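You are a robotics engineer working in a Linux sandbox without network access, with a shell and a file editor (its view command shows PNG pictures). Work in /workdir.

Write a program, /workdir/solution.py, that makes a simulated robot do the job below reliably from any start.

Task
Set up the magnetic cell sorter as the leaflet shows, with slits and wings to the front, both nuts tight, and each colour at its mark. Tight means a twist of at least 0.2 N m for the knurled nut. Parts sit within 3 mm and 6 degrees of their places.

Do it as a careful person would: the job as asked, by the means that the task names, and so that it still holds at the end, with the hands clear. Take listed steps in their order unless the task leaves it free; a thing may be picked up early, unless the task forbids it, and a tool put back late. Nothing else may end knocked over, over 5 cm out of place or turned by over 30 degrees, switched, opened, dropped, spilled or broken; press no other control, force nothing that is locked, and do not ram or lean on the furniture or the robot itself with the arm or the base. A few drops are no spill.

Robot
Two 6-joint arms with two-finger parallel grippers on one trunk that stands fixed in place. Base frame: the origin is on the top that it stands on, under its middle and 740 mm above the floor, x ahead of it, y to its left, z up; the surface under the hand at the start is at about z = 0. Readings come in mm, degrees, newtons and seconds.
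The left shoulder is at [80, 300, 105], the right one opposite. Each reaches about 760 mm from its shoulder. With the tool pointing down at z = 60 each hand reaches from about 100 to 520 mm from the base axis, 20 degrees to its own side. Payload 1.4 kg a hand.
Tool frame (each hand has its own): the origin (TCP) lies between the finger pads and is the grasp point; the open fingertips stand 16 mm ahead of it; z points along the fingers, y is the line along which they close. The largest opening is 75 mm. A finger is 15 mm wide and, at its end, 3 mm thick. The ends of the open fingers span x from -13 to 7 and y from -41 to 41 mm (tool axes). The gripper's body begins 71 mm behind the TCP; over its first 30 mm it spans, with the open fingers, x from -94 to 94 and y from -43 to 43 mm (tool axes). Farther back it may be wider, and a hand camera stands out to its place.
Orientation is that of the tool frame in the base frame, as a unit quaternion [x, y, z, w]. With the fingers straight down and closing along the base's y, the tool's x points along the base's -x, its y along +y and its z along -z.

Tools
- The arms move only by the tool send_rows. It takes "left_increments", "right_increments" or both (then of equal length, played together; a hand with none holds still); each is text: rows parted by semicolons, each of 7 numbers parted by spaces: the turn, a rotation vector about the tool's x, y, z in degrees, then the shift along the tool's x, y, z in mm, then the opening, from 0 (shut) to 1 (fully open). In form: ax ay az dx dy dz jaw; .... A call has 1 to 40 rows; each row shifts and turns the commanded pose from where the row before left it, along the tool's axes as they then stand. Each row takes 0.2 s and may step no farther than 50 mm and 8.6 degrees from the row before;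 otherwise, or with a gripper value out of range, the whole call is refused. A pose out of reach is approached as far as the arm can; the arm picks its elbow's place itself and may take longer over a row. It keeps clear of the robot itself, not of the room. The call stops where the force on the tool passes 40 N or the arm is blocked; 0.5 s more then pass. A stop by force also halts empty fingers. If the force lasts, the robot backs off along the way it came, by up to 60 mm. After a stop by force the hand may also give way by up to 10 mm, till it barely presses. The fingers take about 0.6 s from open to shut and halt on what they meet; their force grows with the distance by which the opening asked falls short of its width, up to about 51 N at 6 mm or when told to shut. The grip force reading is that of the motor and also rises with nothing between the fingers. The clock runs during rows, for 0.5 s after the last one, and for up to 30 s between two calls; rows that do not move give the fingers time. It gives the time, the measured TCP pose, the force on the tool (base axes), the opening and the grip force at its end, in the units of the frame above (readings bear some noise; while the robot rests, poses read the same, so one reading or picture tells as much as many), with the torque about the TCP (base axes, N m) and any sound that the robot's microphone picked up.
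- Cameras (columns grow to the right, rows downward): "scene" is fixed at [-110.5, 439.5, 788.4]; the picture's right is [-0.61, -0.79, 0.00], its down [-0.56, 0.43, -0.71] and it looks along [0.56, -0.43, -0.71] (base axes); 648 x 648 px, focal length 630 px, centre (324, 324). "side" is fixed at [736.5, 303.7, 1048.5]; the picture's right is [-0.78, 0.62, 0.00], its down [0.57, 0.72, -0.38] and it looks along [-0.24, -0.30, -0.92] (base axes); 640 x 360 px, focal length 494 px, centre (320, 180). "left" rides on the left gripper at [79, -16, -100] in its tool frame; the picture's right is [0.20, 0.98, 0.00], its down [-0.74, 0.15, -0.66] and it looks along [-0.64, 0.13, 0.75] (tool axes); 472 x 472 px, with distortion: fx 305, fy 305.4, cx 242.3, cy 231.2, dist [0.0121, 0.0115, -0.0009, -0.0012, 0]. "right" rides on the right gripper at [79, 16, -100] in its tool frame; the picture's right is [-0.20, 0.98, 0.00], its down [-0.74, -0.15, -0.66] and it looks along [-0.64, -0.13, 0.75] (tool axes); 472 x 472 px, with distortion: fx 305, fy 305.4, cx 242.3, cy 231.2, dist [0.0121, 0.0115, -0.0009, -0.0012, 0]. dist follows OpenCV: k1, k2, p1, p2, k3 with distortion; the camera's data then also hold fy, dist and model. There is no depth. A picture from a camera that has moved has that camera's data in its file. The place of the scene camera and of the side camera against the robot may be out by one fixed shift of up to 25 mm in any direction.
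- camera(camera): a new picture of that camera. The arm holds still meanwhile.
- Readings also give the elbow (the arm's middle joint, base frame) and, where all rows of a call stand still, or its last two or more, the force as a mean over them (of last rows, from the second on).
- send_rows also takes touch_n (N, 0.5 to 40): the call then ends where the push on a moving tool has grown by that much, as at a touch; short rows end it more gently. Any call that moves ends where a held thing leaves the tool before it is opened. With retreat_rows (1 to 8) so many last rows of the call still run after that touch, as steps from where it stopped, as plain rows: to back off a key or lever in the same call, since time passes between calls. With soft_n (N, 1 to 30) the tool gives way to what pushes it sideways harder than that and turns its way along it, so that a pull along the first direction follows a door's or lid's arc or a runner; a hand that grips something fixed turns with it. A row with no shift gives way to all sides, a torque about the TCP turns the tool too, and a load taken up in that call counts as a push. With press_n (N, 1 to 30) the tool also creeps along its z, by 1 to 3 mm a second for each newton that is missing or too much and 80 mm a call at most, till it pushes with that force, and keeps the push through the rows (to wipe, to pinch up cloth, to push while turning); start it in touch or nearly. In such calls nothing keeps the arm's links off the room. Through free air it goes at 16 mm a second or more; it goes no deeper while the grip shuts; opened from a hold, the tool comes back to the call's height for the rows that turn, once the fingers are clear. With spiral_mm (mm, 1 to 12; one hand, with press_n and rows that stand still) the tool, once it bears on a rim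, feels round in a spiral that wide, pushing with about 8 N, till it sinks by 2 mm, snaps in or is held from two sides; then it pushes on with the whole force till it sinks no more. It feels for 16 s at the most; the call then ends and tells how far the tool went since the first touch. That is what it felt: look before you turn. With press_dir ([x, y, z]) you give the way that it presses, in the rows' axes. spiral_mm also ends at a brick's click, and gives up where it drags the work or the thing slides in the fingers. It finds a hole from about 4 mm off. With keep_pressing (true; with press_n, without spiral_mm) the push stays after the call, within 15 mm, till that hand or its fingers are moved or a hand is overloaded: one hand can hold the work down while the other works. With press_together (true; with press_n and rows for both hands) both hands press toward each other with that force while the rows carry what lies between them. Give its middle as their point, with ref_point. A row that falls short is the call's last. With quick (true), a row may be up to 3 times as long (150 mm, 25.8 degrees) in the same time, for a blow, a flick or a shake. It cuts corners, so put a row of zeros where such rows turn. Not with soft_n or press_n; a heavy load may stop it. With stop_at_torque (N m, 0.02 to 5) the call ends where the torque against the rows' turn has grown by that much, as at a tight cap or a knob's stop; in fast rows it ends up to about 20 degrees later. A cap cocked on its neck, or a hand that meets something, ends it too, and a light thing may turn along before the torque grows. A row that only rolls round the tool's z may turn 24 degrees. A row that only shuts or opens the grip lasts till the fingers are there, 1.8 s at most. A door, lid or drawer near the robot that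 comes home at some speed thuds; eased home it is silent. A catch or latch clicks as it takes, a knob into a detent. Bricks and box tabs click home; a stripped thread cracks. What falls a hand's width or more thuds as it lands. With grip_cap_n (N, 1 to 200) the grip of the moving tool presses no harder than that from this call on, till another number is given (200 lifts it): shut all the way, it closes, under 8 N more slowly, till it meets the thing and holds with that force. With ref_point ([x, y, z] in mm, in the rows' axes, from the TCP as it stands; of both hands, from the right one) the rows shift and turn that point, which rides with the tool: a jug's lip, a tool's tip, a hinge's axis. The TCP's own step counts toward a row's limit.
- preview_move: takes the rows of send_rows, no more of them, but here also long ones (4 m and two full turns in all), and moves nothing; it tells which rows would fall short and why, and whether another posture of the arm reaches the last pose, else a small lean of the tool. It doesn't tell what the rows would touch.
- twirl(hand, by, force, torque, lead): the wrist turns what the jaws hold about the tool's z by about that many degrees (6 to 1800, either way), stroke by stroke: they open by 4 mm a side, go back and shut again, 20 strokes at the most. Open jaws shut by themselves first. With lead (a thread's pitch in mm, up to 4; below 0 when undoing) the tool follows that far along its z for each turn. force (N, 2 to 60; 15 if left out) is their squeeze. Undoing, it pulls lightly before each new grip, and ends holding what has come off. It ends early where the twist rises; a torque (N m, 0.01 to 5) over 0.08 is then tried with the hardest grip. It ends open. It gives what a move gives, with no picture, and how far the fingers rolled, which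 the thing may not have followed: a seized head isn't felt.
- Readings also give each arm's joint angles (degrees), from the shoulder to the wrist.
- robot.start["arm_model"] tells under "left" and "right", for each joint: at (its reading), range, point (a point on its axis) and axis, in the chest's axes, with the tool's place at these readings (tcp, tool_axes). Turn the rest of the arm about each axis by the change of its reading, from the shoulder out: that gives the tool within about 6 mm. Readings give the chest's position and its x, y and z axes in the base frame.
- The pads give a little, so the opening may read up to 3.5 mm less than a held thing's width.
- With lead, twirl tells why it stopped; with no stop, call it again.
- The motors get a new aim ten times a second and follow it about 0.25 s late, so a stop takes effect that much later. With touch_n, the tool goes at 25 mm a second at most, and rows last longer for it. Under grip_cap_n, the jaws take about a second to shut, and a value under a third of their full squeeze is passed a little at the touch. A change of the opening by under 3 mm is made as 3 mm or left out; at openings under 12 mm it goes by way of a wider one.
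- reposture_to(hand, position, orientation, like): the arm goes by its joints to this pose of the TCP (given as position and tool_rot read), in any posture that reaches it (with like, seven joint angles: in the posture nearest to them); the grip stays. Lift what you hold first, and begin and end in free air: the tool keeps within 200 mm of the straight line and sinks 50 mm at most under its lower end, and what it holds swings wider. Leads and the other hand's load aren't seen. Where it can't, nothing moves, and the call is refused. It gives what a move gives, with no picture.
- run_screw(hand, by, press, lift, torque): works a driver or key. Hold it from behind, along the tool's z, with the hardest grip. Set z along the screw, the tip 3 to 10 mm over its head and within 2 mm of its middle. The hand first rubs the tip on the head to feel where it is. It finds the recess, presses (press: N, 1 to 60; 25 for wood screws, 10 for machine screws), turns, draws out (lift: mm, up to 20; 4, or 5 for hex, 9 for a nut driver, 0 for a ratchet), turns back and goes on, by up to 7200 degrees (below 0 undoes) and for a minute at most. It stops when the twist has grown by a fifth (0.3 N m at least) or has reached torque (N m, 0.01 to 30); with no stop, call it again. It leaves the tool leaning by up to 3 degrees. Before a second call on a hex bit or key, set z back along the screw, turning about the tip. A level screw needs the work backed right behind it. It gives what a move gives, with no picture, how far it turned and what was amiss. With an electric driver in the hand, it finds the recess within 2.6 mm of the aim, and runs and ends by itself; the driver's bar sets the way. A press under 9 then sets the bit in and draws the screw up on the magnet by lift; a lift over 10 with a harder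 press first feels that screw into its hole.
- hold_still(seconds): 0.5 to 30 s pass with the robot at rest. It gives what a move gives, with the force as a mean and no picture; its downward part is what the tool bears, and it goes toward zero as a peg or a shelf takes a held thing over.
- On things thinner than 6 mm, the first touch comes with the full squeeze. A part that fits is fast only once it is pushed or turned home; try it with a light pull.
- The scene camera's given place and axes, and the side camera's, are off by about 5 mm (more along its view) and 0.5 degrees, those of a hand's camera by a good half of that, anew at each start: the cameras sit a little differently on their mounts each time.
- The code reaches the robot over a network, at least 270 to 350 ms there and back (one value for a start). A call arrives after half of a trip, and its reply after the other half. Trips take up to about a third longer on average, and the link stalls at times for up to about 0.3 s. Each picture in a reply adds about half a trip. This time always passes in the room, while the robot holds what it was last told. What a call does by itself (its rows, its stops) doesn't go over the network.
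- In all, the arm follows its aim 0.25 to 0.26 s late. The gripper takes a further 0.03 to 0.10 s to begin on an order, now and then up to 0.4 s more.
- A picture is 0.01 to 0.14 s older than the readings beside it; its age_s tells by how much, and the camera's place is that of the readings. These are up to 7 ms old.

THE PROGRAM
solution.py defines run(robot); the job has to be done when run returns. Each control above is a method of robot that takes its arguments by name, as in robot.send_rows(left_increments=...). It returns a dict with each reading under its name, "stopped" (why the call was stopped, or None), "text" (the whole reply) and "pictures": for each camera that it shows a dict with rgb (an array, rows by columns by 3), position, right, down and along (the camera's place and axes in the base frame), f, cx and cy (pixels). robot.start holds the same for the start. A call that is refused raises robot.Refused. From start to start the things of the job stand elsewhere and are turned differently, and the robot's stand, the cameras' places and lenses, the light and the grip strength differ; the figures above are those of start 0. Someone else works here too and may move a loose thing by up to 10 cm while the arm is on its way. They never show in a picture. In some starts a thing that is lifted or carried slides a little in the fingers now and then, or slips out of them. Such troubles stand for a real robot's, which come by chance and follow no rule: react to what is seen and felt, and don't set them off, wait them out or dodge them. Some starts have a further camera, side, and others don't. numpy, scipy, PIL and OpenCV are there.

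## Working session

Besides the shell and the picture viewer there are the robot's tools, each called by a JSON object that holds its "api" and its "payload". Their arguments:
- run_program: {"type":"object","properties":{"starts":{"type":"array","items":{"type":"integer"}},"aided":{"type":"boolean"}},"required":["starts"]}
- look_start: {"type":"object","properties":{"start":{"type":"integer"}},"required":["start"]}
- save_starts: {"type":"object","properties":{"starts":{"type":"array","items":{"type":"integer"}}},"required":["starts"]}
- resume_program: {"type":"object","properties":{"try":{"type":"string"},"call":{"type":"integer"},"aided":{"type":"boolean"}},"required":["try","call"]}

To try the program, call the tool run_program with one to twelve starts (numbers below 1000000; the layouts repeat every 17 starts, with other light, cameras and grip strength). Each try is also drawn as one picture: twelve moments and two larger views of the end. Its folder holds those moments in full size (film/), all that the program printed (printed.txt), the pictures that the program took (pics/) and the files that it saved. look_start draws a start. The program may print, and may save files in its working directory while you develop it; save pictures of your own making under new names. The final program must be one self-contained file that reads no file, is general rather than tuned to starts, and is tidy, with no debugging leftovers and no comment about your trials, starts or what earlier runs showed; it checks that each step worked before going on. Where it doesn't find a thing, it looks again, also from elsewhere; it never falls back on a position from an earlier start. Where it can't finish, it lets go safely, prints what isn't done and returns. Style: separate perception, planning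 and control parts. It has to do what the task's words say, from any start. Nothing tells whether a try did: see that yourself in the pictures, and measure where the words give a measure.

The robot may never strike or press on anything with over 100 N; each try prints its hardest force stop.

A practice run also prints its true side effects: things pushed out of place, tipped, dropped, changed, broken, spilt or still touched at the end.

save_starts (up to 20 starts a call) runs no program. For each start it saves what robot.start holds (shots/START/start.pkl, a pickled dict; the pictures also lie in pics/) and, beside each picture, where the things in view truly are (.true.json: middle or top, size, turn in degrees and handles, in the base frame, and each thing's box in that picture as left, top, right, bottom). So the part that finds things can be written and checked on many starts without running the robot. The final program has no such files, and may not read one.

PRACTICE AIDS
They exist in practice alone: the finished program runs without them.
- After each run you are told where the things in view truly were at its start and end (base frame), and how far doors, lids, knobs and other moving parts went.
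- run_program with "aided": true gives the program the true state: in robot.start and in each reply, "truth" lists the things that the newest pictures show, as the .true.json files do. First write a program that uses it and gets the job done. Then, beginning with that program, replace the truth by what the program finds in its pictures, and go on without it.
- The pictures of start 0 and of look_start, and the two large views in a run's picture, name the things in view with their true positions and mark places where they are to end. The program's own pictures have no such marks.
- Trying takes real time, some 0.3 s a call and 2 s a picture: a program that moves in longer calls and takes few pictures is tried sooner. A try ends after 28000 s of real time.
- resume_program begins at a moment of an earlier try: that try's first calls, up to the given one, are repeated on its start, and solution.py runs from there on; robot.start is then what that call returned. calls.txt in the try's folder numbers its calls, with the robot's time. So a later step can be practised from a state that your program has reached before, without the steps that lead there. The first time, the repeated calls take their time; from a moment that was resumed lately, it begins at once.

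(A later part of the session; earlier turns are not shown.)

```bash
cd /workdir; cat src/j_stand.py
```

```text
# ------------------------------------------- planning: a good place for the stand

ORDER = ("rack", "tube", "bar", "nut", "column", "strainer")
SEATS = {"rack": 1, "tube": 4, "bar": 1, "nut": 2, "column": 4, "strainer": 4}
POSTS = np.array([-POST_X, POST_X]) + 1j * POST_Y


def built(world, T, kind):
    """(shape, pose) of the stand at T and of all that sits on it before a kind of part is due."""
    shapes = {thing.kind: thing.shape for thing in world.things}
    return [(world.stand.shape, T)] + [(shapes[earlier], T @ seat_on_stand(earlier, i))
                                       for earlier in ORDER[:ORDER.index(kind)] for i in range(SEATS[earlier])]


def turned_about(place, grip, headings):
    """Tool poses that hold an upright part at a place with a grip, for each heading of the fingers."""
    return pose(axis_rot(2, headings + 90.0 - np.angle(planar(grip[:3, 1]), deg=True)), place) @ grip


def longest_stroke(arm, place, grip, room=None, heights=(-7.0, 18.0)):
    """The headings at which the longest clockwise stroke on a nut begins and ends."""
    headings = np.angle(planar(place) - arm.root(), deg=True) + np.arange(112.0, -113.0, -4.0)
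    tools = turned_about(place, grip, headings)
    q, slack = arm.kin.inverse(inv(arm.foot) @ np.stack([shifted(tools, (0, 0, z)) for z in heights]))
    ok = slack.min(0) > 6.0
    if room is not None and ok.any():
        ok[ok] = room.clearance(arm.hand, q[0, ok], 38.0, alone=True) > 2.0
    ends = np.flatnonzero(np.diff(np.concatenate([[0], ok, [0]]))).reshape(-1, 2)
    first, last = max(ends, key=lambda run: run[1] - run[0], default=(0, 1))
    return headings[first], headings[last - 1]


class Fitness:
    """How hard it is to fit all parts, for any pose of the stand. It is tabled by each seat's distance and turn."""

    RADII, TURNS, WORST = np.arange(180.0, 700.0, 20.0), np.arange(0.0, 361.0, 12.0), 80.0
    SAMPLES = {"rack": ((0,), 1.0), "tube": ((0, 3), 1.0), "bar": ((0,), 2.0), "nut": ((0, 1), 1.0),
               "column": ((0, 3), 1.0), "strainer": ((0, 3), 1.0)}

    def __init__(self, world):
        self.world, self.tables = world, {}
        room = Room(world, [world.stand, world.rack, world.bar, *world.columns, *world.strainers])
        for hand, arm in world.arms.items():
            for kind in ORDER:
                thing = next(t for t in world.things if t.kind == kind)
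                grips = self.between_posts(hand) if kind == "rack" else grips_for(thing, np.eye(4), (0, -40, 40), TILTS[TILTS >= 0])
                turns = self.TURNS if kind in ("rack", "bar", "column") else np.zeros(1)
                seats = shifted(lying_at(arm.root() + self.RADII[:, None], np.exp(1j * np.radians(turns))),
                                seat_on_stand(kind)[2, 3] * UP)
                if kind == "column":
                    taking = np.array([rate(arm, kind, c.pose(), grips, lift_for(c), room, True)[0]
                                       for c in world.columns if c.known] or [0.0])
                    grips = grips.cheapest(np.minimum(taking, taking.min(0) + 4.0).mean(0), 160)[0]
                if kind == "nut":
                    arcs = [max(np.subtract(*longest_stroke(arm, T[0, :3, 3], grip)) for grip in grips.poses) for T in seats]
                    cost = 400.0 / (np.array(arcs)[:, None] + 1.0)
                else:
                    cost = (rate(arm, kind, seats, grips, rise_for(kind), turning=thing.small)[0] + grips.cost).min(-1, initial=np.inf)
                cost = np.broadcast_to(np.minimum(cost, self.WORST), (len(self.RADII), len(self.TURNS)))
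                self.tables[hand, kind] = 0.7 * cost + 0.3 * maximum_filter(cost, 3, mode=("nearest", "wrap"))

    def between_posts(self, hand):
        """The grips on the rack with which the hand fits between the stand's posts."""
        grips, (points, girth) = grips_for(self.world.rack, np.eye(4)), hand_points(hand, 47)
        tools = np.stack([shifted(seat_on_stand("rack") @ grips.poses, (0, 0, z)) for z in (0, rise_for("rack"))])
        gap = (self.world.stand.shape.distance(carry(tools, points)) - girth).min((0, 2))
        return grips.cheapest(np.where(gap > 4.0, 8.0 / np.maximum(gap, 4.0), np.inf), 90)[0]

    def __call__(self, place, turn):
        total = 0.0
        for kind, (indices, weight) in self.SAMPLES.items():
            for index in indices:
                seat, costs = place + turn * planar(seat_on_stand(kind, index)[:3, 3]), []
                for hand, arm in self.world.arms.items():
                    out = seat - arm.root()
                    at = [(np.abs(out) - self.RADII[0]) / 20.0, np.angle(turn / out, deg=True) % 360.0 / 12.0]
                    costs.append(map_coordinates(self.tables[hand, kind], at, order=1, cval=self.WORST))
                total = total + weight * np.min(costs, 0)
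        return total


class Tow(NamedTuple):
    """A pull on one post of the stand: the tool's poses, and the stand's poses that they bring along."""
    hand: str
    post: complex
    tools: np.ndarray
    track: np.ndarray


class Shift(NamedTuple):
    """The pulls that bring the stand to a pose, and the loose parts that must be moved first."""
    score: float
    tows: list
    goal: np.ndarray
    in_the_way: list


class StandPlanner:
    """Searches for up to three straight pulls on the stand's posts that bring it where the job can be done."""

    STEP, STEPS, GYRATION, MARGIN, RUIN = 20.0, 11, 90.0, 16.0, 120.0
    WAYS = np.exp(2j * np.pi * np.arange(16) / 16)
    RIM = np.concatenate([np.linspace(a, b, n, endpoint=False) for a, b, n in (
        (-117 - 57j, 117 - 57j, 9), (117 - 57j, 117 + 57j, 5), (117 + 57j, -117 + 57j, 9), (-117 + 57j, -117 - 57j, 5))])
    GRIPS = np.array([(62, 58), (72, 50), (85, 42), (98, 28)], float)
    WALLS = {"rack": 18.0, "tube": 48.0, "bar": 93.0, "nut": 142.0, "column": 175.0, "strainer": 205.0}
    NODE = np.dtype([("place", complex), ("turn", complex), ("cost", float), ("touched", int), ("barred", int),
                     ("free", int), ("parent", int), ("post", complex), ("way", complex), ("steps", int)])

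    def __init__(self, world, fitness):
        self.world, self.fitness, T = world, fitness, world.stand.pose()
        self.parts = [t for t in world.known() if t.kind in ORDER and not t.seated]
        self.loose = [t for t in self.parts if t.parent is None]
        self.room = Room(world, [world.stand, *self.loose])
        self.nodes = np.array([(planar(T[:3, 3]), planar(T[:3, 0]), 0, 0, 0, 0, -1, 0, 0, 0)], self.NODE)
        bare = Room(world, [world.stand, *self.parts])
        self.accesses = [self.access(part, bare) for part in self.parts]
        self.prices = np.array([self.RUIN if part not in self.loose else 6.0 if part.kind == "strainer" else 4.0 for part in self.parts])
        self.note_barred(self.nodes)
        self.chart()
        self.grow()

    def access(self, part, room):
        """Spheres that cover the arm, for each of a few ways to take a part; None if there is no way at all."""
        ways, T = [], part.pose()
        grips = grips_for(part, T)
        for arm in self.world.arms.values():
            cost, turn = rate(arm, part.kind, T, grips, lift_for(part), room, True)
            chosen = []
            for k in np.argsort(cost + grips.cost)[:(cost + grips.cost < 14.0).sum()]:
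                tool = T @ symmetries(part.kind)[turn[k]] @ grips.poses[k]
                if len(chosen) < 3 and all(np.linalg.norm(apply(tool, (0, 0, -150)) - apply(B, (0, 0, -150))) > 50 for B in chosen):
                    chosen.append(tool)
            ways += [(arm, np.stack([tool, shifted(tool, (0, 0, 20))])) for tool in chosen]
        pull = None if ways or part not in self.loose else Raker(self.world, part, room).best()
        ways += [(self.world.arms[pull.hand], pull.tools[[0, -1]])] if pull else []
        return np.array([apply(arm.foot, arm.kin.spheres(arm.kin.inverse(inv(arm.foot) @ tools)[0])[0])
                         for arm, tools in ways]) if ways else None

    def note_barred(self, nodes):
        """Note for each pose of the stand, as bits, the parts that it keeps the arms from and those free so far."""
        nodes["barred"] = 0
        for i, (part, balls) in enumerate(zip(self.parts, self.accesses)):
            if balls is not None:
                low = balls[..., 2].min((0, 1)) < 255.0
                z, radii = balls[..., low, 2], Kinematics.RADII[low]
                flat = planar(balls[..., low, :])
                near = np.flatnonzero(np.abs(nodes["place"][:, None] - flat.ravel()).min(1) < 200.0)
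                at = (flat - nodes["place"][near, None, None, None]) / nodes["turn"][near, None, None, None]
                x, y = np.abs(at.real), at.imag
                gaps = [np.maximum(np.hypot(dx.clip(0), dy.clip(0)), dz) for dx, dy, dz in (
                    (x - 117, np.abs(y) - 57, z - 14), (x - 105, np.abs(y) - 18, z - self.WALLS[part.kind]),
                    (np.abs(x - POST_X) - 6, np.abs(y - POST_Y) - 6, z - POST_TOP))]
                nodes["barred"][near] |= (np.min(gaps, 0) < radii + 6.0).any((2, 3)).all(1) << i
        nodes["free"] |= ~nodes["barred"]

    def price(self, bits, free):
        """What it costs to get these parts out of the way."""
        bits, free = (a[:, None] >> np.arange(len(self.parts)) & 1 for a in (bits, free))
        return (bits * np.where(free, self.prices, self.RUIN)).sum(1)

    def cells(self, nodes):
        return self.room.cell(spatial(nodes["place"][:, None] + nodes["turn"][:, None] * self.RIM))

    def chart(self):
        """Maps of where the stand's rim may be, and of the loose parts that it would touch there."""
        def apart(taken):
            return cv2.distanceTransform((~taken).astype(np.uint8), cv2.DIST_L2, 3) * Room.CELL

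        def too_near(distance):
            return distance < min(self.MARGIN, distance[self.cells(self.nodes)].min() - 2.5)

        grid = spatial(planar(np.moveaxis(np.indices(Room.CELLS), 0, -1) * Room.CELL + Room.CORNER))
        self.open = ~too_near(apart(self.room.height > 0)) & ~too_near(self.world.inland(grid) + self.MARGIN + 8.0)
        self.touches = np.zeros(Room.CELLS, int)
        for i, part in enumerate(self.parts):
            if part in self.loose:
                taken = np.zeros(Room.CELLS, bool)
                taken[self.room.cell(apply(part.pose(), part.shape.skin(5.0)))] = True
                self.touches |= too_near(apart(taken) - 4.0) << i

    def grow(self):
        roots, first = np.array([arm.root() for arm in self.world.arms.values()]), 0
        for _ in range(3):
            parent, post, way = (a.ravel() for a in np.meshgrid(np.arange(first, len(self.nodes)), POSTS, self.WAYS))
            front, first = self.nodes[parent], len(self.nodes)
            front["parent"], front["post"], front["way"], front["steps"] = parent, post, way, 0
            front["cost"] += 2.0
            reach, found = np.ones((len(front), 2), bool), [self.nodes[:0]]
            for _ in range(self.STEPS + 1):
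                distance = np.abs((front["place"] + front["turn"] * front["post"])[:, None] - roots)
                reach &= (distance > 270.0) & (distance < 690.0)
                cells = self.cells(front)
                front["touched"] |= np.bitwise_or.reduce(self.touches[cells], 1)
                alive = reach.any(1) & self.open[cells].all(1)
                front, reach = front[alive], reach[alive]
                found.append(front[front["steps"] > 1])
                front["place"], front["turn"] = towed(front["place"], front["turn"], front["post"], self.STEP * front["way"], self.GYRATION)
                front["steps"] += 1
                front["cost"] += 0.1
            found = np.concatenate(found)
            found["cost"] += self.price(found["touched"] & ~self.nodes["touched"][found["parent"]], found["free"])
            nodes = np.concatenate([self.nodes, found])
            cell = np.stack([nodes["place"].real / 25.0, nodes["place"].imag / 25.0, np.angle(nodes["turn"], deg=True) / 12.0])
            stuck = self.price(np.full(len(nodes), -1), self.nodes["free"][nodes["parent"].clip(0)]) // self.RUIN
            rank = np.argsort(nodes["cost"])
            keep = rank[np.unique((np.array([1e6, 1e3, 1.0]) @ cell.round() + 1e9 * stuck)[rank], return_index=True)[1]]
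            found = nodes[keep[keep >= first]]
            self.note_barred(found)
            self.nodes = np.concatenate([self.nodes, found])

    def tow(self, node):
        """How a hand can make the pull that leads to a node, or None."""
        start = self.nodes[node["parent"]]
        states = [(start["place"], start["turn"])]
        for _ in range(node["steps"]):
            states.append(towed(*states[-1], node["post"], self.STEP * node["way"], self.GYRATION))
        place, turn = np.array(states).T
        track, post, best = lying_at(place, turn), place + turn * node["post"], (np.inf, None)
        grip, swerve, share = (a.reshape(-1, 1) for a in np.meshgrid(np.arange(4), np.arange(-60, 61, 15), (1.0, 0.5, 0.0)))
        some = np.linspace(0, len(post) - 1, 4).round().astype(int)
        for hand, arm in self.world.arms.items():
            out, (z, tilt) = post - arm.root(), np.moveaxis(self.GRIPS[grip], -1, 0)
            slip = np.angle(turn / turn[0] * out[0] / out, deg=True)
            tools = pose(tool_rot(np.angle(out, deg=True) + swerve + share * slip, tilt), spatial(post, z))
            checked = np.concatenate([tools[:, some], tools[:, [0, -1]] @ pose(p=(0, 0, -55.0))], 1)
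            q, slack = arm.kin.inverse(inv(arm.foot) @ checked)
            fit = np.flatnonzero(slack.min(1) > 6.0)
            if len(fit):
                balls = carry(inv(track[[*some, 0, -1]]) @ arm.foot, arm.kin.spheres(q[fit])[0])
                own = np.delete(self.world.stand.shape.distance(balls) - arm.kin.RADII, (16, 17, 18, 19), -1).min((1, 2))
                gap = np.minimum(self.room.clearance(hand, q[fit], 40.0, alone=True).min(1), own)
                cost = (np.where(gap > 8.0, 30.0 / np.maximum(gap, 8.0), np.inf) + 15.0 / slack[fit].min(1) + z[fit, 0] / 40.0
                        + (swerve[fit, 0] / 60.0) ** 2 + (1.0 - share[fit, 0]) * np.abs(slip[-1]) / 40.0)
                best = min(best, (cost.min(), Tow(hand, node["post"], tools[fit[cost.argmin()]], track)), key=lambda r: r[0])
        return best[1]

    def workable(self, T):
        """Whether the hands have room at the outer seats of the stand at a pose."""
        for kinds, stage in ((("rack", "tube", "bar"), "rack"), (("nut", "column", "strainer"), "nut")):
            room = Room(self.world, [self.world.stand, *self.loose], built(self.world, T, stage))
            for part in {part.kind: part for part in self.parts if part.kind in kinds}.values():
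                grips = grips_for(part, np.eye(4), tilts=TILTS[5::2] if part.small else TILTS)
                for index in Fitness.SAMPLES[part.kind][0]:
                    if not any(rate(arm, part.kind, T @ seat_on_stand(part.kind, index), grips, rise_for(part.kind), room)[0].min() < 9.0
                               for arm in self.world.arms.values()):
                        return False
        return True

    def best(self):
        """The best shift of the stand; it may be none."""
        nodes = self.nodes
        score = (nodes["cost"] + self.fitness(nodes["place"], nodes["turn"])
                 + self.price(nodes["barred"] & ~nodes["touched"], nodes["free"]))
        tows, cramped = {}, []
        for k in np.argsort(score)[:400]:
            chain, node = [k], nodes[k]
            while nodes[chain[0]]["parent"] >= 0:
                chain.insert(0, nodes[chain[0]]["parent"])
            if any(abs(node["place"] - other["place"]) + 100.0 * abs(node["turn"] - other["turn"]) < 45.0 for other in cramped):
                continue
            for index in chain[1:]:
                if index not in tows:
                    tows[index] = self.tow(nodes[index])
                if tows[index] is None:
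                    break
            else:
                goal = lying_at(node["place"], node["turn"])
                if len(cramped) > 12 or self.workable(goal):
                    bits = (node["touched"] | node["barred"]) & nodes[0]["free"]
                    return Shift(score[k], [tows[i] for i in chain[1:]], goal,
                                 [part for i, part in enumerate(self.parts) if bits >> i & 1 and part in self.loose])
                cramped.append(node)
        return Shift(np.inf, [], self.world.stand.pose(), [])
```

```bash
cd /workdir; grep -v "look\|shut\|unsettled" runs/021_start10/log.txt | cut -c1-150 | sed -n '1,130p'
```

```text
[32 65s] survey: unknown [] stand err(-13 2 0) yaw 1 rack err(-11 1 -0) yaw 0 bar err(-12 2 -0) yaw 1 lying []
[32 65s] >> Drawing the nut nearer.
[32 65s]  rake right nut tip tilt 47 (721 -77) 0 -> (661 -74) 0
[34 84s] >> Trouble: the nut is not where it was expected.
[43 100s]  locate nut True (722 -77 -0) yaw -0 up 1.00 err(-12 2 -0)
[43 100s] >> Drawing the nut nearer.
[43 100s]  rake right nut tip tilt 47 (722 -77) -0 -> (662 -74) -0
[59 131s]  locate nut True (721 -76 -0) yaw 1 up 1.00 err(-15 3 -0)
[59 131s] >> Drawing the nut nearer.
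[59 131s]  rake right nut tip tilt 47 (721 -76) 1 -> (661 -73) 1
[61 138s] >> Trouble: the nut is not where it was expected.
[70 154s]  locate nut True (722 -77 -0) yaw -1 up 1.00 err(-14 2 -0)
[70 154s] >> Drawing the nut nearer.
[70 154s]  rake right nut tip tilt 47 (722 -77) -1 -> (662 -73) -1
[72 161s] >> Trouble: the nut is not where it was expected.
[81 177s]  locate nut True (722 -76 -0) yaw -1 up 1.00 err(-14 3 -0)
[81 177s] >> Drawing the nut nearer.
[81 177s]  rake right nut tip tilt 47 (722 -76) -1 -> (662 -73) -1
[96 206s]  locate nut True (718 -77 14) yaw -166 up 0.01 err(-14 4 0) TILT 90
[96 206s] >> Drawing the nut nearer.
[96 206s]  rake right nut tip tilt 42 (718 -77) -166 -> (658 -73) -166
[98 215s] >> Trouble: the nut is not where it was expected.
[99 216s] STOP stopped in row 1 (right hand): the force on the tool passed its limit at 40 N (the readings are from after the stop); the commanded pos
[108 230s]  locate nut True (726 -74 13) yaw -166 up 0.01 err(-6 6 -0) TILT 90
[108 230s] >> Drawing the nut nearer.
[108 230s]  rake right nut tip tilt 47 (726 -74) -166 -> (669 -94) -166
[122 258s]  locate nut True (696 -82 -0) yaw 0 up 1.00 err(-16 3 -0) TILT 180
[122 258s] >> Setting the rack aside.
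[122 258s]  grasp right rack (456 -12 18) tilt 20 grip (-2 -0 29) q (37 43 68 55 101 34)
[129 276s]  lay rack (410 -290) yaw 0
[144 301s]  locate nut True (692 -80 -0) yaw 0 up 1.00 err(-20 5 -0) TILT 180
[144 301s] >> Moving the stand.
[144 301s]  tow left (98+10.4j) (702 107) 112 -> (639 59) 161
[144 301s]  grasp left stand (702 107 77) tilt 58 grip (98 10 62) q (3 46 72 11 60 -22)
[155 329s]   drag miss (5.6 -1.4 -1.5 -2.4 0.5 -10.6) F (-15 14 1)
[165 347s]  locate stand True (635 60 0) yaw 157 up 1.00 err(-14 3 0) yaw 0
[165 347s] >> Moving the stand.
[165 347s]  tow right (98+10.4j) (635 60) 157 -> (552 23) -174
[165 347s]  grasp right stand (635 60 77) tilt 58 grip (98 10 62) q (43 42 79 4 105 10)
[176 372s]   drag miss (-2.5 7.0 -7.2 -1.8 3.0 6.9) F (14 -0 -4)
[186 392s]  locate stand True (557 7 0) yaw -178 up 1.00 err(-13 2 0) yaw -0
[186 392s] >> Moving the stand.
[186 392s]  tow right (-98+10.4j) (557 7) -178 -> (431 28) -159
[186 392s]  grasp right stand (557 7 77) tilt 58 grip (-98 10 62) q (21 61 45 24 60 -21)
[195 419s]   drag miss (5.5 -6.3 -2.9 0.3 1.9 9.7) F (14 1 -1)
[205 436s]  locate stand True (426 58 -0) yaw -176 up 1.00 err(-13 2 -0) yaw 0
[205 436s] >> Taking the rack.
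[205 436s]  grasp right rack (404 -289 18) tilt 15 grip (-21 -0 29) q (2 9 116 41 91 1)
[227 479s]   lower True (-1.8 -0.3 -0.6 -0.2 -0.0 0.1) F (-4 -3 0) q (47 50 50 64 98 42)
[231 484s] >> Taking the green tube.
[231 484s]  grasp left green tube (199 130 42) tilt 40 grip (-0 -3 62) q (29 -17 135 55 51 -77)
[256 528s]   lower True (-0.1 -0.0 1.5 0.2 -0.2 -0.0) F (0 0 4) q (28 21 96 19 89 4)
[267 548s]  locate nut True (610 -77 -0) yaw 0 up 1.00 err(-102 8 -0) TILT 180
[267 548s] >> Taking the orange tube.
[267 548s]  grasp right orange tube (279 101 42) tilt 44 grip (-0 3 62) q (60 14 111 13 82 -7)
[289 585s]   lower True (-0.3 -0.5 2.0 -0.3 0.2 -0.0) F (-0 -0 1) q (42 25 91 15 84 -4)
[293 589s] >> Taking the blue tube.
[293 589s]  grasp right blue tube (155 145 42) tilt 20 grip (-0 2 63) q (79 32 76 53 91 9)
[315 625s]   lower True (-0.4 -1.2 -0.3 0.1 0.0 -0.0) F (4 5 2) q (47 42 57 57 93 13)
[319 630s] >> Taking the yellow tube.
[319 630s]  grasp left yellow tube (238 116 42) tilt 44 grip (3 2 62) q (64 -12 133 45 131 69)
[340 669s]   lower False (1.2 -1.2 28.9 -0.0 0.2 0.4) F (2 0 3) q (26 8 105 37 50 -48)
[358 698s]   lower True (0.1 -1.0 0.3 -0.3 0.2 0.1) F (-0 0 3) q (26 10 110 32 51 -49)
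[362 702s] >> Taking the bar.
[362 702s]  grasp right bar (627 -141 15) tilt 44 grip (3 -0 20) q (18 45 76 18 101 12)
[377 730s]  locate nut True (693 -82 -0) yaw 0 up 1.00 err(-19 3 -0) TILT 180
[392 753s]   lower False (-1.0 -1.3 41.8 -0.5 0.6 -0.1) F (3 6 0) q (52 30 60 51 121 39)
[412 783s]   lower True (-0.1 0.9 0.2 0.3 -0.0 0.1) F (4 5 -0) q (53 29 71 42 121 40)
[416 788s] >> Taking the nut.
[416 788s]  grasp right nut (610 -77 8) tilt 47 grip (-7 -2 17) q (24 43 82 10 96 6)
[436 821s] >> Tightening the nut.
[609 1145s]   wrench False 0.12
[622 1170s]   wrench False 0.08
[637 1197s]   wrench True 0.95
[648 1218s]  locate nut True (693 -81 -0) yaw 0 up 1.00 err(-19 4 -0) TILT 180
[648 1218s] >> Taking the nut.
[648 1218s]  grasp right nut (693 -81 8) tilt 47 grip (-7 -2 17) q (20 64 43 28 94 3)
[650 1223s] >> Trouble: the nut is not where it was expected.
[658 1238s]  locate nut True (696 -83 -0) yaw 0 up 1.00 err(-16 2 -0) TILT 180
[658 1238s] >> Taking the nut.
[658 1238s]  grasp right nut (696 -83 8) tilt 47 grip (-7 -2 17) q (20 65 41 29 93 3)
[660 1242s] >> Trouble: the nut is not where it was expected.
[668 1258s]  locate nut True (696 -82 -0) yaw 0 up 1.00 err(-16 3 -0) TILT 180
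[668 1258s] >> Taking the nut.
[668 1258s]  grasp right nut (696 -82 8) tilt 47 grip (-7 -2 17) q (20 66 40 29 93 3)
[670 1263s] >> Trouble: the nut is not where it was expected.
[678 1278s]  locate nut True (696 -82 -0) yaw 1 up 1.00 err(-16 3 -0) TILT 180
[678 1278s] >> Taking the nut.
[678 1278s]  grasp right nut (696 -82 8) tilt 47 grip (-7 -2 17) q (19 66 40 29 93 2)
[680 1283s] >> Trouble: the nut is not where it was expected.
[688 1298s]  locate nut True (696 -82 -0) yaw 1 up 1.00 err(-16 3 -0) TILT 180
[688 1298s] >> Taking the nut.
[688 1298s]  grasp right nut (696 -82 8) tilt 47 grip (-7 -2 17) q (19 66 40 29 93 2)
[690 1303s] >> Trouble: the nut is not where it was expected.
[698 1319s]  locate nut True (696 -82 -0) yaw 2 up 1.00 err(-16 3 -0) TILT 180
[698 1319s] >> Taking the nut.
[698 1319s]  grasp right nut (696 -82 8) tilt 47 grip (-7 -2 17) q (19 66 40 29 92 2)
[700 1324s] >> Trouble: the nut is not where it was expected.
[708 1339s]  locate nut True (696 -82 -0) yaw 2 up 1.00 err(-16 3 -0) TILT 180
[708 1339s] >> Taking the nut.
[708 1339s]  grasp right nut (696 -82 8) tilt 47 grip (-7 -2 17) q (19 66 40 29 92 2)
[710 1344s] >> Trouble: the nut is not where it was expected.
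[718 1360s]  locate nut True (696 -82 -0) yaw 2 up 1.00 err(-16 3 -0) TILT 180
[718 1360s] >> Taking the nut.
[718 1360s]  grasp right nut (696 -82 8) tilt 47 grip (-7 -2 17) q (19 66 40 29 92 2)
[720 1365s] >> Trouble: the nut is not where it was expected.
[728 1380s]  locate nut True (696 -82 -1) yaw 2 up 1.00 err(-16 3 -1) TILT 180
[728 1380s] >> Taking the nut.
[728 1380s]  grasp right nut (696 -82 7) tilt 47 grip (-7 -2 17) q (19 66 40 29 92 1)
[730 1385s] >> Giving up: the nut is not where it was expected.
[731 1390s] >> Not done: nut 2, column 1, column 2, column 3, column 4, strainer 1, strainer 2, strainer 3, strainer 4.
```

```bash
cd /workdir; for r in runs/020_* runs/021_*; do echo "== $r"; grep -A14 " rake " $r/log.txt | grep " rake \|locate\|Trouble" | cut -c1-130; done
```

```text
== runs/020_start0
[32 63s]  rake left rack tip tilt 47 (687 94) 60 -> (598 114) 133
[34 80s] >> Trouble: the rack is not where it was expected.
[43 95s]  locate rack True (687 94 -0) yaw 60 up 1.00 err(10 2 -0) yaw -180
[43 95s]  rake left rack tip tilt 47 (687 94) 60 -> (599 114) 133
[57 124s]  locate rack True (578 117 -0) yaw 106 up 1.00 err(9 2 -0) yaw 180
[64 136s]  locate bar True (557 -27 -0) yaw 94 up 1.00 err(10 2 -0) yaw -0
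[64 136s]  rake right nut tip tilt 56 (711 -122) 0 -> (671 -118) 0
[80 166s]  locate nut True (641 -150 -0) yaw 0 up 1.00 err(10 2 -0)
[80 166s]  rake right nut tip tilt 36 (641 -150) 0 -> (602 -145) 0
== runs/020_start13
== runs/020_start4
[32 65s]  rake left bar tip tilt 70 (778 50) -121 -> (663 90) -52
[37 89s] >> Trouble: stopped in row 6 (left hand): the arm was blocked (hand on something outside); the commanded pose is now the 
[47 106s]  locate bar True (779 50 -0) yaw -121 up 1.00 err(2 0 -0) yaw 0
[47 106s]  rake left bar tip tilt 66 (779 50) -121 -> (685 153) -62
[60 137s]  locate bar True (772 53 -0) yaw -117 up 1.00 err(1 -0 -0) yaw 0
[60 137s]  rake left bar tip tilt 68 (772 53) -117 -> (660 92) -48
[76 168s]  locate bar True (762 56 -0) yaw -110 up 1.00 err(2 0 -0) yaw -0
[76 168s]  rake left bar tip tilt 70 (762 56) -110 -> (648 99) -42
[89 200s]  locate bar True (720 68 0) yaw -86 up 1.00 err(1 0 0) yaw -1
[89 200s]  rake left bar tip tilt 52 (720 68) -86 -> (623 111) -37
[103 231s]  locate bar True (622 94 0) yaw -42 up 1.00 err(1 1 0) yaw 0
[103 231s]  rake right nut tip tilt 68 (782 -90) -0 -> (744 -102) -0
[118 263s]  locate nut True (772 -94 -1) yaw 1 up 1.00 err(-0 -0 -1)
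[132 296s]  locate blue tube True (179 89 5) yaw 3 up 1.00 err(1 0 1)
[132 296s]  rake right nut tip tilt 70 (772 -94) 1 -> (714 -111) 1
[148 328s]  locate nut True (727 -108 -1) yaw 1 up 1.00 err(1 1 -1)
[163 363s]  locate blue tube True (179 89 5) yaw 3 up 1.00 err(1 0 1)
[163 363s]  rake right nut tip tilt 59 (727 -109) 1 -> (688 -120) 1
[176 390s]  locate nut True (695 -119 -1) yaw 2 up 1.00 err(0 0 -1)
[190 422s]  locate blue tube True (179 89 5) yaw 3 up 1.00 err(1 0 1)
== runs/020_start6
[415 770s]  rake right nut tip tilt 68 (760 -89) 0 -> (621 -78) 0
[430 797s]  locate nut True (647 -79 -0) yaw -6 up 1.00 err(-1 5 -0)
== runs/021_start1
[32 65s]  rake left bar tip tilt 36 (721 89) -148 -> (708 99) -165
[45 103s]  locate bar True (709 97 0) yaw -160 up 1.00 err(-8 -3 0) yaw -0
[65 150s]  rake right nut tip tilt 52 (704 -94) -0 -> (666 -107) -0
[81 179s]  locate nut True (700 -96 -0) yaw -2 up 1.00 err(-8 -4 -0)
[81 179s]  rake right nut tip tilt 52 (700 -96) -2 -> (662 -108) -2
[94 206s]  locate nut True (664 -107 -0) yaw -2 up 1.00 err(-9 -4 -0)
[364 659s]  rake left bar gripped tilt 47 (709 95) -160 -> (599 143) -160
[381 690s]  locate bar True (602 141 0) yaw -161 up 1.00 err(-8 -5 0) yaw 0
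[383 695s] >> Trouble: the bar is not where it was expected.
== runs/021_start10
[32 65s]  rake right nut tip tilt 47 (721 -77) 0 -> (661 -74) 0
[34 84s] >> Trouble: the nut is not where it was expected.
[43 100s]  locate nut True (722 -77 -0) yaw -0 up 1.00 err(-12 2 -0)
[43 100s]  rake right nut tip tilt 47 (722 -77) -0 -> (662 -74) -0
[59 131s]  locate nut True (721 -76 -0) yaw 1 up 1.00 err(-15 3 -0)
[59 131s]  rake right nut tip tilt 47 (721 -76) 1 -> (661 -73) 1
[61 138s] >> Trouble: the nut is not where it was expected.
[70 154s]  locate nut True (722 -77 -0) yaw -1 up 1.00 err(-14 2 -0)
[70 154s]  rake right nut tip tilt 47 (722 -77) -1 -> (662 -73) -1
[72 161s] >> Trouble: the nut is not where it was expected.
[81 177s]  locate nut True (722 -76 -0) yaw -1 up 1.00 err(-14 3 -0)
[81 177s]  rake right nut tip tilt 47 (722 -76) -1 -> (662 -73) -1
[96 206s]  locate nut True (718 -77 14) yaw -166 up 0.01 err(-14 4 0) TILT 90
[96 206s]  rake right nut tip tilt 42 (718 -77) -166 -> (658 -73) -166
[98 215s] >> Trouble: the nut is not where it was expected.
[108 230s]  locate nut True (726 -74 13) yaw -166 up 0.01 err(-6 6 -0) TILT 90
[108 230s]  rake right nut tip tilt 47 (726 -74) -166 -> (669 -94) -166
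[122 258s]  locate nut True (696 -82 -0) yaw 0 up 1.00 err(-16 3 -0) TILT 180
== runs/021_start11
[32 63s]  rake left rack tip tilt 47 (726 72) 111 -> (636 132) 167
[38 90s] >> Trouble: stopped in row 11 (left hand): the force on the tool passed its limit at 40 N (the readings are from after th
[48 105s]  locate rack True (720 76 -0) yaw 113 up 1.00 err(-4 3 -0) yaw 180
[48 105s]  rake left rack tip tilt 47 (720 76) 113 -> (627 111) 165
[64 135s]  locate rack True (711 78 -0) yaw 115 up 1.00 err(-3 2 -0) yaw -180
[64 135s]  rake left rack tip tilt 42 (711 78) 115 -> (633 130) 164
[78 160s]  locate rack True (623 112 -0) yaw 138 up 1.00 err(-3 1 -0) yaw -179
[78 160s]  rake right nut tip tilt 42 (722 -109) -0 -> (664 -126) -0
[95 194s]  locate nut True (671 -124 -0) yaw 0 up 1.00 err(-2 3 -0)
== runs/021_start12
[32 63s]  rake right nut tip tilt 56 (747 -81) 0 -> (607 -71) 0
[45 101s]  locate nut True (612 -76 -0) yaw -0 up 1.00 err(5 0 -0)
== runs/021_start14
[32 63s]  rake right nut tip tilt 42 (708 -92) 0 -> (613 -123) 0
[45 102s]  locate nut True (624 -119 -0) yaw -0 up 1.00 err(5 3 -0)
[62 140s]  rake right rack tip tilt 68 (788 53) 159 -> (632 12) -155
[76 170s]  locate rack True (646 8 -0) yaw -172 up 1.00 err(4 3 -0) yaw 0
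== runs/021_start15
[32 67s]  rake left bar tip tilt 47 (729 -13) -168 -> (687 10) 163
[45 107s]  locate bar True (728 -12 0) yaw -168 up 1.00 err(3 -2 0) yaw -0
[45 107s]  rake left bar tip tilt 47 (728 -12) -168 -> (672 18) 156
[50 122s] >> Trouble: stopped in row 10 (left hand): the force on the tool passed its limit at 40 N (the readings are from after t
[60 139s]  locate bar True (721 -10 -0) yaw -171 up 1.00 err(2 -1 -0) yaw 0
[60 139s]  rake left bar tip tilt 47 (721 -10) -171 -> (663 22) 154
[73 168s]  locate bar True (717 -9 -0) yaw -173 up 1.00 err(3 -2 -0) yaw -0
[73 168s]  rake left bar tip tilt 56 (717 -9) -173 -> (672 43) 163
[87 195s]  locate bar True (671 39 -0) yaw 173 up 1.00 err(2 -1 -0) yaw -1
[93 204s]  locate rack True (495 119 -0) yaw 94 up 1.00 err(2 -1 -0) yaw -0
== runs/021_start2
[32 64s]  rake left bar tip tilt 52 (761 149) -89 -> (674 199) -28
[48 110s]  locate bar True (752 150 -0) yaw -81 up 1.00 err(-0 -0 -0) yaw -0
[48 110s]  rake left bar tip tilt 52 (752 150) -81 -> (654 207) -23
[61 139s]  locate bar True (700 164 0) yaw -36 up 1.00 err(-1 -1 0) yaw -0
== runs/021_start3
[32 65s]  rake left bar tip tilt 64 (768 40) 175 -> (697 57) 158
[46 113s]  locate bar True (735 50 -0) yaw 169 up 1.00 err(2 4 -0) yaw 0
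[46 113s]  rake right nut tip tilt 52 (708 -114) -0 -> (631 -136) -0
[60 146s]  locate nut True (635 -137 -0) yaw 2 up 1.00 err(-2 -101 -0)
== runs/021_start5
[32 66s]  rake left bar tip tilt 59 (793 64) -80 -> (692 138) -26
[48 114s]  locate bar True (790 66 -0) yaw -78 up 1.00 err(1 4 -0) yaw -0
[48 114s]  rake left bar tip tilt 59 (790 66) -78 -> (686 141) -25
[62 145s]  locate bar True (789 67 -0) yaw -77 up 1.00 err(2 4 -0) yaw -0
[62 145s]  rake left bar tip tilt 59 (789 67) -77 -> (684 141) -24
[75 175s]  locate bar True (781 69 -0) yaw -70 up 1.00 err(2 4 -0) yaw 0
[75 175s]  rake left bar tip tilt 52 (781 69) -70 -> (678 193) -36
[91 207s]  locate bar True (780 69 -0) yaw -70 up 1.00 err(1 3 -0) yaw 0
[91 207s]  rake left bar tip tilt 52 (780 69) -70 -> (678 193) -36
[107 240s]  locate bar True (780 69 -0) yaw -70 up 1.00 err(2 3 -0) yaw 0
[107 240s]  rake left bar tip tilt 52 (780 69) -70 -> (678 193) -36
[123 273s]  locate bar True (779 70 -0) yaw -69 up 1.00 err(2 2 -0) yaw -0
[123 273s]  rake left bar tip tilt 52 (779 70) -69 -> (676 194) -35
[139 306s]  locate bar True (778 71 -0) yaw -69 up 1.00 err(2 2 -0) yaw 0
[139 306s]  rake left bar tip tilt 52 (778 71) -69 -> (674 195) -35
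[155 339s]  locate bar True (778 72 -0) yaw -68 up 1.00 err(2 3 -0) yaw -0
[155 339s]  rake left bar tip tilt 52 (778 72) -68 -> (673 196) -35
[168 369s]  locate bar True (777 72 -0) yaw -68 up 1.00 err(2 2 -0) yaw -0
[168 369s]  rake left bar tip tilt 52 (777 72) -68 -> (674 196) -34
[182 400s]  locate bar True (777 73 -0) yaw -68 up 1.00 err(3 3 -0) yaw 0
[182 400s]  rake left bar tip tilt 52 (777 73) -68 -> (673 196) -34
[198 433s]  locate bar True (776 73 -0) yaw -68 up 1.00 err(2 2 -0) yaw -1
[198 433s]  rake left bar tip tilt 52 (776 73) -68 -> (672 196) -34
[214 466s]  locate bar True (776 73 -0) yaw -67 up 1.00 err(3 2 -0) yaw -0
[214 466s]  rake left bar tip tilt 47 (776 73) -67 -> (691 134) -26
[230 495s]  locate bar True (764 83 -0) yaw -58 up 1.00 err(2 3 -0) yaw 0
[230 495s]  rake left bar tip tilt 42 (764 83) -58 -> (684 135) -25
[246 523s]  locate bar True (691 118 -0) yaw -31 up 1.00 err(2 2 -0) yaw -0
[246 523s]  rake right nut tip tilt 68 (753 -141) -0 -> (654 -127) -0
[262 557s]  locate nut True (745 -141 13) yaw 173 up 0.03 err(3 2 -1) TILT 90
[262 557s]  rake right nut tip tilt 59 (745 -141) 173 -> (665 -129) 173
[276 583s]  locate nut True (744 -141 12) yaw 173 up 0.01 err(3 2 -0) TILT 90
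[276 583s]  rake right nut tip tilt 59 (744 -141) 173 -> (706 -150) 173
[289 608s]  locate nut True (745 -139 12) yaw 172 up 0.01 err(3 2 -1) TILT 90
[289 608s]  rake right nut tip tilt 59 (745 -139) 172 -> (686 -130) 172
[304 635s]  locate nut True (744 -141 12) yaw 173 up 0.01 err(2 2 -0) TILT 90
[304 635s]  rake right nut tip tilt 56 (744 -141) 173 -> (685 -133) 173
[318 660s]  locate nut True (744 -141 12) yaw 172 up 0.01 err(2 2 -0) TILT 90
[318 660s]  rake right nut tip tilt 59 (744 -141) 172 -> (684 -132) 172
[331 686s]  locate nut True (743 -141 12) yaw 172 up 0.01 err(1 2 -0) TILT 90
[331 686s]  rake right nut tip tilt 59 (743 -141) 172 -> (705 -151) 172
[347 716s]  locate nut True (743 -141 12) yaw 172 up 0.01 err(1 2 -0) TILT 90
[347 716s]  rake right nut tip tilt 59 (743 -141) 172 -> (665 -160) 172
[362 746s]  locate nut True (743 -140 13) yaw 172 up 0.01 err(1 2 -1) TILT 90
[362 746s]  rake right nut tip tilt 56 (743 -140) 172 -> (683 -132) 172
[378 774s]  locate nut True (742 -141 13) yaw 172 up 0.01 err(-0 2 0) TILT 90
[378 774s]  rake right nut tip tilt 59 (742 -141) 172 -> (703 -150) 172
[392 802s]  locate nut True (741 -141 13) yaw 172 up 0.01 err(-1 2 0) TILT 90
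[392 802s]  rake right nut tip tilt 59 (741 -141) 172 -> (702 -150) 172
[405 829s]  locate nut True (740 -141 13) yaw 172 up 0.01 err(-2 2 0) TILT 90
[405 829s]  rake right nut tip tilt 59 (740 -141) 172 -> (643 -165) 172
[419 858s]  locate nut True (742 -141 12) yaw 172 up 0.03 err(0 2 -1) TILT 90
[419 858s]  rake right nut tip tilt 59 (742 -141) 172 -> (703 -151) 172
[434 888s]  locate nut True (742 -141 12) yaw 172 up 0.03 err(-0 2 -1) TILT 90
[434 888s]  rake right nut tip tilt 59 (742 -141) 172 -> (703 -151) 172
[450 918s]  locate nut True (742 -141 12) yaw 172 up 0.03 err(0 2 -1) TILT 90
[450 918s]  rake right nut tip tilt 59 (742 -141) 172 -> (663 -129) 172
[466 948s]  locate nut True (741 -141 13) yaw 172 up 0.02 err(-1 2 -0) TILT 90
[466 948s]  rake right nut tip tilt 59 (741 -141) 172 -> (664 -160) 172
[468 955s] >> Trouble: the nut is not where it was expected.
[477 972s]  locate nut True (742 -141 12) yaw 172 up 0.01 err(0 2 -1) TILT 90
[477 972s]  rake right nut tip tilt 56 (742 -141) 172 -> (683 -133) 172
[479 976s] >> Trouble: the nut is not where it was expected.
[488 995s]  locate nut True (742 -141 12) yaw 172 up 0.01 err(0 2 -1) TILT 90
[488 995s]  rake right nut tip tilt 59 (742 -141) 172 -> (663 -129) 172
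[504 1024s]  locate nut True (741 -141 12) yaw 172 up 0.03 err(-1 2 -0) TILT 90
[504 1024s]  rake right nut tip tilt 59 (741 -141) 172 -> (702 -150) 172
[517 1052s]  locate nut True (741 -141 12) yaw 172 up 0.03 err(-1 2 -0) TILT 90
[517 1052s]  rake right nut tip tilt 59 (741 -141) 172 -> (663 -160) 172
[524 1066s] >> Trouble: stopped in row 5 (right hand): the force on the tool passed its limit at 40 N (the readings are from after
[534 1084s]  locate nut True (743 -137 12) yaw 172 up 0.03 err(-0 2 -1) TILT 90
[534 1084s]  rake right nut tip tilt 59 (743 -137) 172 -> (684 -129) 172
[550 1114s]  locate nut True (742 -134 12) yaw 173 up 0.03 err(-1 2 -0) TILT 90
[550 1114s]  rake right nut tip tilt 59 (742 -134) 173 -> (684 -149) 173
[566 1143s]  locate nut True (742 -134 12) yaw 173 up 0.03 err(-1 2 -0) TILT 90
[566 1143s]  rake right nut tip tilt 59 (742 -134) 173 -> (684 -149) 173
[580 1171s]  locate nut True (742 -134 12) yaw 172 up 0.03 err(-1 2 -0) TILT 90
[580 1171s]  rake right nut tip tilt 59 (742 -134) 172 -> (684 -149) 172
[593 1197s]  locate nut True (742 -135 12) yaw 172 up 0.03 err(-1 2 -0) TILT 90
[593 1197s]  rake right nut tip tilt 59 (742 -135) 172 -> (683 -149) 172
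[609 1227s]  locate nut True (741 -135 12) yaw 173 up 0.03 err(-2 1 -0) TILT 90
[609 1227s]  rake right nut tip tilt 59 (741 -135) 173 -> (683 -149) 173
[625 1256s]  locate nut True (741 -135 12) yaw 173 up 0.03 err(-2 1 -0) TILT 90
[625 1256s]  rake right nut tip tilt 59 (741 -135) 173 -> (683 -149) 173
[641 1286s]  locate nut True (741 -135 12) yaw 173 up 0.03 err(-2 1 -0) TILT 90
[641 1286s]  rake right nut tip tilt 59 (741 -135) 173 -> (662 -123) 173
[657 1316s]  locate nut True (741 -136 13) yaw 172 up 0.03 err(-2 2 -1) TILT 90
[657 1316s]  rake right nut tip tilt 59 (741 -136) 172 -> (682 -150) 172
[672 1345s]  locate nut True (741 -135 13) yaw 172 up 0.03 err(-2 1 -0) TILT 90
[672 1345s]  rake right nut tip tilt 59 (741 -135) 172 -> (682 -149) 172
[688 1375s]  locate nut True (740 -135 13) yaw 172 up 0.03 err(-3 1 -0) TILT 90
[688 1375s]  rake right nut tip tilt 59 (740 -135) 172 -> (682 -149) 172
[704 1405s]  locate nut True (740 -135 13) yaw 172 up 0.03 err(-3 1 -0) TILT 90
[704 1405s]  rake right nut tip tilt 59 (740 -135) 172 -> (682 -149) 172
[720 1434s]  locate nut True (740 -135 13) yaw 172 up 0.03 err(-3 1 -0) TILT 90
[720 1434s]  rake right nut tip tilt 59 (740 -135) 172 -> (682 -149) 172
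[735 1462s]  locate nut True (740 -135 13) yaw 172 up 0.03 err(-3 1 -0) TILT 90
[735 1462s]  rake right nut tip tilt 59 (740 -135) 172 -> (682 -149) 172
[751 1491s]  locate nut True (740 -135 13) yaw 172 up 0.03 err(-3 1 -0) TILT 90
[751 1491s]  rake right nut tip tilt 59 (740 -135) 172 -> (681 -149) 172
[766 1519s]  locate nut True (739 -135 13) yaw 172 up 0.03 err(-3 1 -0) TILT 90
[766 1519s]  rake right nut tip tilt 59 (739 -135) 172 -> (681 -149) 172
[782 1549s]  locate nut True (739 -135 13) yaw 172 up 0.03 err(-4 1 -0) TILT 90
[782 1549s]  rake right nut tip tilt 59 (739 -135) 172 -> (681 -150) 172
[798 1579s]  locate nut True (739 -136 13) yaw 171 up 0.03 err(-4 1 -0) TILT 90
[798 1579s]  rake right nut tip tilt 59 (739 -136) 171 -> (681 -150) 171
[813 1608s]  locate nut True (739 -135 13) yaw 173 up 0.03 err(-4 1 -0) TILT 90
[813 1608s]  rake right nut tip tilt 59 (739 -135) 173 -> (681 -150) 173
[829 1638s]  locate nut True (739 -135 13) yaw 172 up 0.03 err(-4 1 -0) TILT 90
[829 1638s]  rake right nut tip tilt 59 (739 -135) 172 -> (680 -150) 172
[845 1669s]  locate nut True (738 -135 13) yaw 173 up 0.03 err(-4 1 -0) TILT 90
[845 1669s]  rake right nut tip tilt 59 (738 -135) 173 -> (680 -150) 173
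[861 1700s]  locate nut True (738 -135 13) yaw 172 up 0.03 err(-5 1 -0) TILT 90
[861 1700s]  rake right nut tip tilt 59 (738 -135) 172 -> (680 -150) 172
[876 1729s]  locate nut True (738 -136 13) yaw 172 up 0.03 err(-5 1 -0) TILT 90
[876 1729s]  rake right nut tip tilt 59 (738 -136) 172 -> (659 -124) 172
[891 1758s]  locate nut True (737 -135 13) yaw 172 up 0.01 err(-6 1 0) TILT 90
[891 1758s]  rake right nut tip tilt 59 (737 -135) 172 -> (679 -150) 172
[905 1786s]  locate nut True (738 -136 13) yaw 172 up 0.01 err(-5 0 0) TILT 90
[905 1786s]  rake right nut tip tilt 59 (738 -136) 172 -> (679 -150) 172
[921 1816s]  locate nut True (737 -136 13) yaw 172 up 0.01 err(-6 0 0) TILT 90
[921 1816s]  rake right nut tip tilt 59 (737 -136) 172 -> (679 -150) 172
[936 1845s]  locate nut True (737 -136 13) yaw 172 up 0.01 err(-6 0 0) TILT 90
[936 1845s]  rake right nut tip tilt 59 (737 -136) 172 -> (679 -150) 172
[952 1875s]  locate nut True (737 -136 13) yaw 172 up 0.01 err(-6 0 0) TILT 90
[952 1875s]  rake right nut tip tilt 59 (737 -136) 172 -> (679 -150) 172
[967 1904s]  locate nut True (737 -136 13) yaw 173 up 0.01 err(-6 0 0) TILT 90
[967 1904s]  rake right nut tip tilt 59 (737 -136) 173 -> (678 -150) 173
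[981 1931s]  locate nut True (737 -136 13) yaw 172 up 0.01 err(-6 0 0) TILT 90
[981 1931s]  rake right nut tip tilt 59 (737 -136) 172 -> (678 -150) 172
[997 1961s]  locate nut True (736 -136 13) yaw 172 up 0.01 err(-6 0 0) TILT 90
[997 1961s]  rake right nut tip tilt 59 (736 -136) 172 -> (678 -150) 172
[1011 1988s]  locate nut True (736 -136 13) yaw 172 up 0.01 err(-7 0 0) TILT 90
[1011 1988s]  rake right nut tip tilt 59 (736 -136) 172 -> (678 -150) 172
[1025 2015s]  locate nut True (736 -136 13) yaw 172 up 0.01 err(-7 -0 0) TILT 90
[1025 2015s]  rake right nut tip tilt 59 (736 -136) 172 -> (678 -150) 172
[1039 2043s]  locate nut True (736 -136 13) yaw 172 up 0.01 err(-7 -0 0) TILT 90
[1039 2043s]  rake right nut tip tilt 59 (736 -136) 172 -> (678 -150) 172
[1055 2073s]  locate nut True (736 -136 13) yaw 172 up 0.01 err(-7 -0 0) TILT 90
[1055 2073s]  rake right nut tip tilt 59 (736 -136) 172 -> (677 -150) 172
[1071 2102s]  locate nut True (736 -136 13) yaw 172 up 0.01 err(-7 -0 0) TILT 90
[1071 2102s]  rake right nut tip tilt 59 (736 -136) 172 -> (677 -150) 172
[1087 2131s]  locate nut True (716 -132 13) yaw 168 up 0.01 err(-14 3 5) TILT 180
[1087 2131s]  rake right nut tip tilt 56 (716 -132) 168 -> (638 -152) 168
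[1089 2137s] >> Trouble: the nut is not where it was expected.
[1099 2158s]  locate nut True (716 -133 13) yaw 166 up 0.01 err(-14 3 5) TILT 180
[1099 2158s]  rake right nut tip tilt 56 (716 -133) 166 -> (638 -152) 166
[1102 2168s] >> Trouble: the nut is not where it was expected.
[1112 2189s]  locate nut True (713 -129 -0) yaw 0 up 1.00 err(-9 5 -0) TILT 180
[1112 2189s]  rake right nut tip tilt 56 (713 -129) 0 -> (674 -138) 0
[1115 2201s] >> Trouble: the nut is not where it was expected.
[1132 2242s]  locate nut True (713 -133 -0) yaw 0 up 1.00 err(-9 1 -0) TILT 180
[1132 2242s]  rake right nut tip tilt 56 (713 -133) 0 -> (616 -157) 0
[1134 2249s] >> Trouble: the nut is not where it was expected.
[1143 2267s]  locate nut True (710 -134 -0) yaw 0 up 1.00 err(-12 -0 -0) TILT 180
[1143 2267s]  rake right nut tip tilt 56 (710 -134) 0 -> (652 -149) 0
[1157 2295s]  locate nut True (655 -145 -0) yaw 1 up 1.00 err(-12 4 -0) TILT 180
[1160 2310s] >> Trouble: the stand is not where it was expected.
== runs/021_start7
[32 64s]  rake left rack tip tilt 52 (732 102) 67 -> (642 125) 140
[68 151s]  rake left rack tip tilt 52 (730 102) 68 -> (639 125) 141
[70 158s] >> Trouble: the rack is not where it was expected.
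[98 216s]  rake left rack tip tilt 52 (729 102) 68 -> (638 125) 141
[100 222s] >> Trouble: the rack is not where it was expected.
[128 278s]  rake left rack tip tilt 52 (728 102) 68 -> (638 125) 141
[130 284s] >> Trouble: the rack is not where it was expected.
[158 341s]  rake left rack tip tilt 52 (728 102) 68 -> (638 125) 141
[160 347s] >> Trouble: the rack is not where it was expected.
[188 404s]  rake left rack tip tilt 52 (728 102) 68 -> (638 125) 141
[190 411s] >> Trouble: the rack is not where it was expected.
[218 467s]  rake left rack tip tilt 52 (728 102) 68 -> (637 125) 141
[220 473s] >> Trouble: the rack is not where it was expected.
[248 530s]  rake left rack tip tilt 52 (728 102) 68 -> (637 125) 141
[250 536s] >> Trouble: the rack is not where it was expected.
[278 593s]  rake left rack tip tilt 52 (727 102) 68 -> (637 125) 141
[280 598s] >> Trouble: the rack is not where it was expected.
[308 656s]  rake left rack tip tilt 52 (727 102) 68 -> (637 125) 141
== runs/021_start8
[351 645s]  rake right nut tip tilt 52 (697 -71) -0 -> (621 -99) -0
[365 671s]  locate nut True (629 -97 -0) yaw -0 up 1.00 err(-134 -58 -0)
[372 684s] >> Trouble: the nut does not go into its seat.
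== runs/021_start9
```

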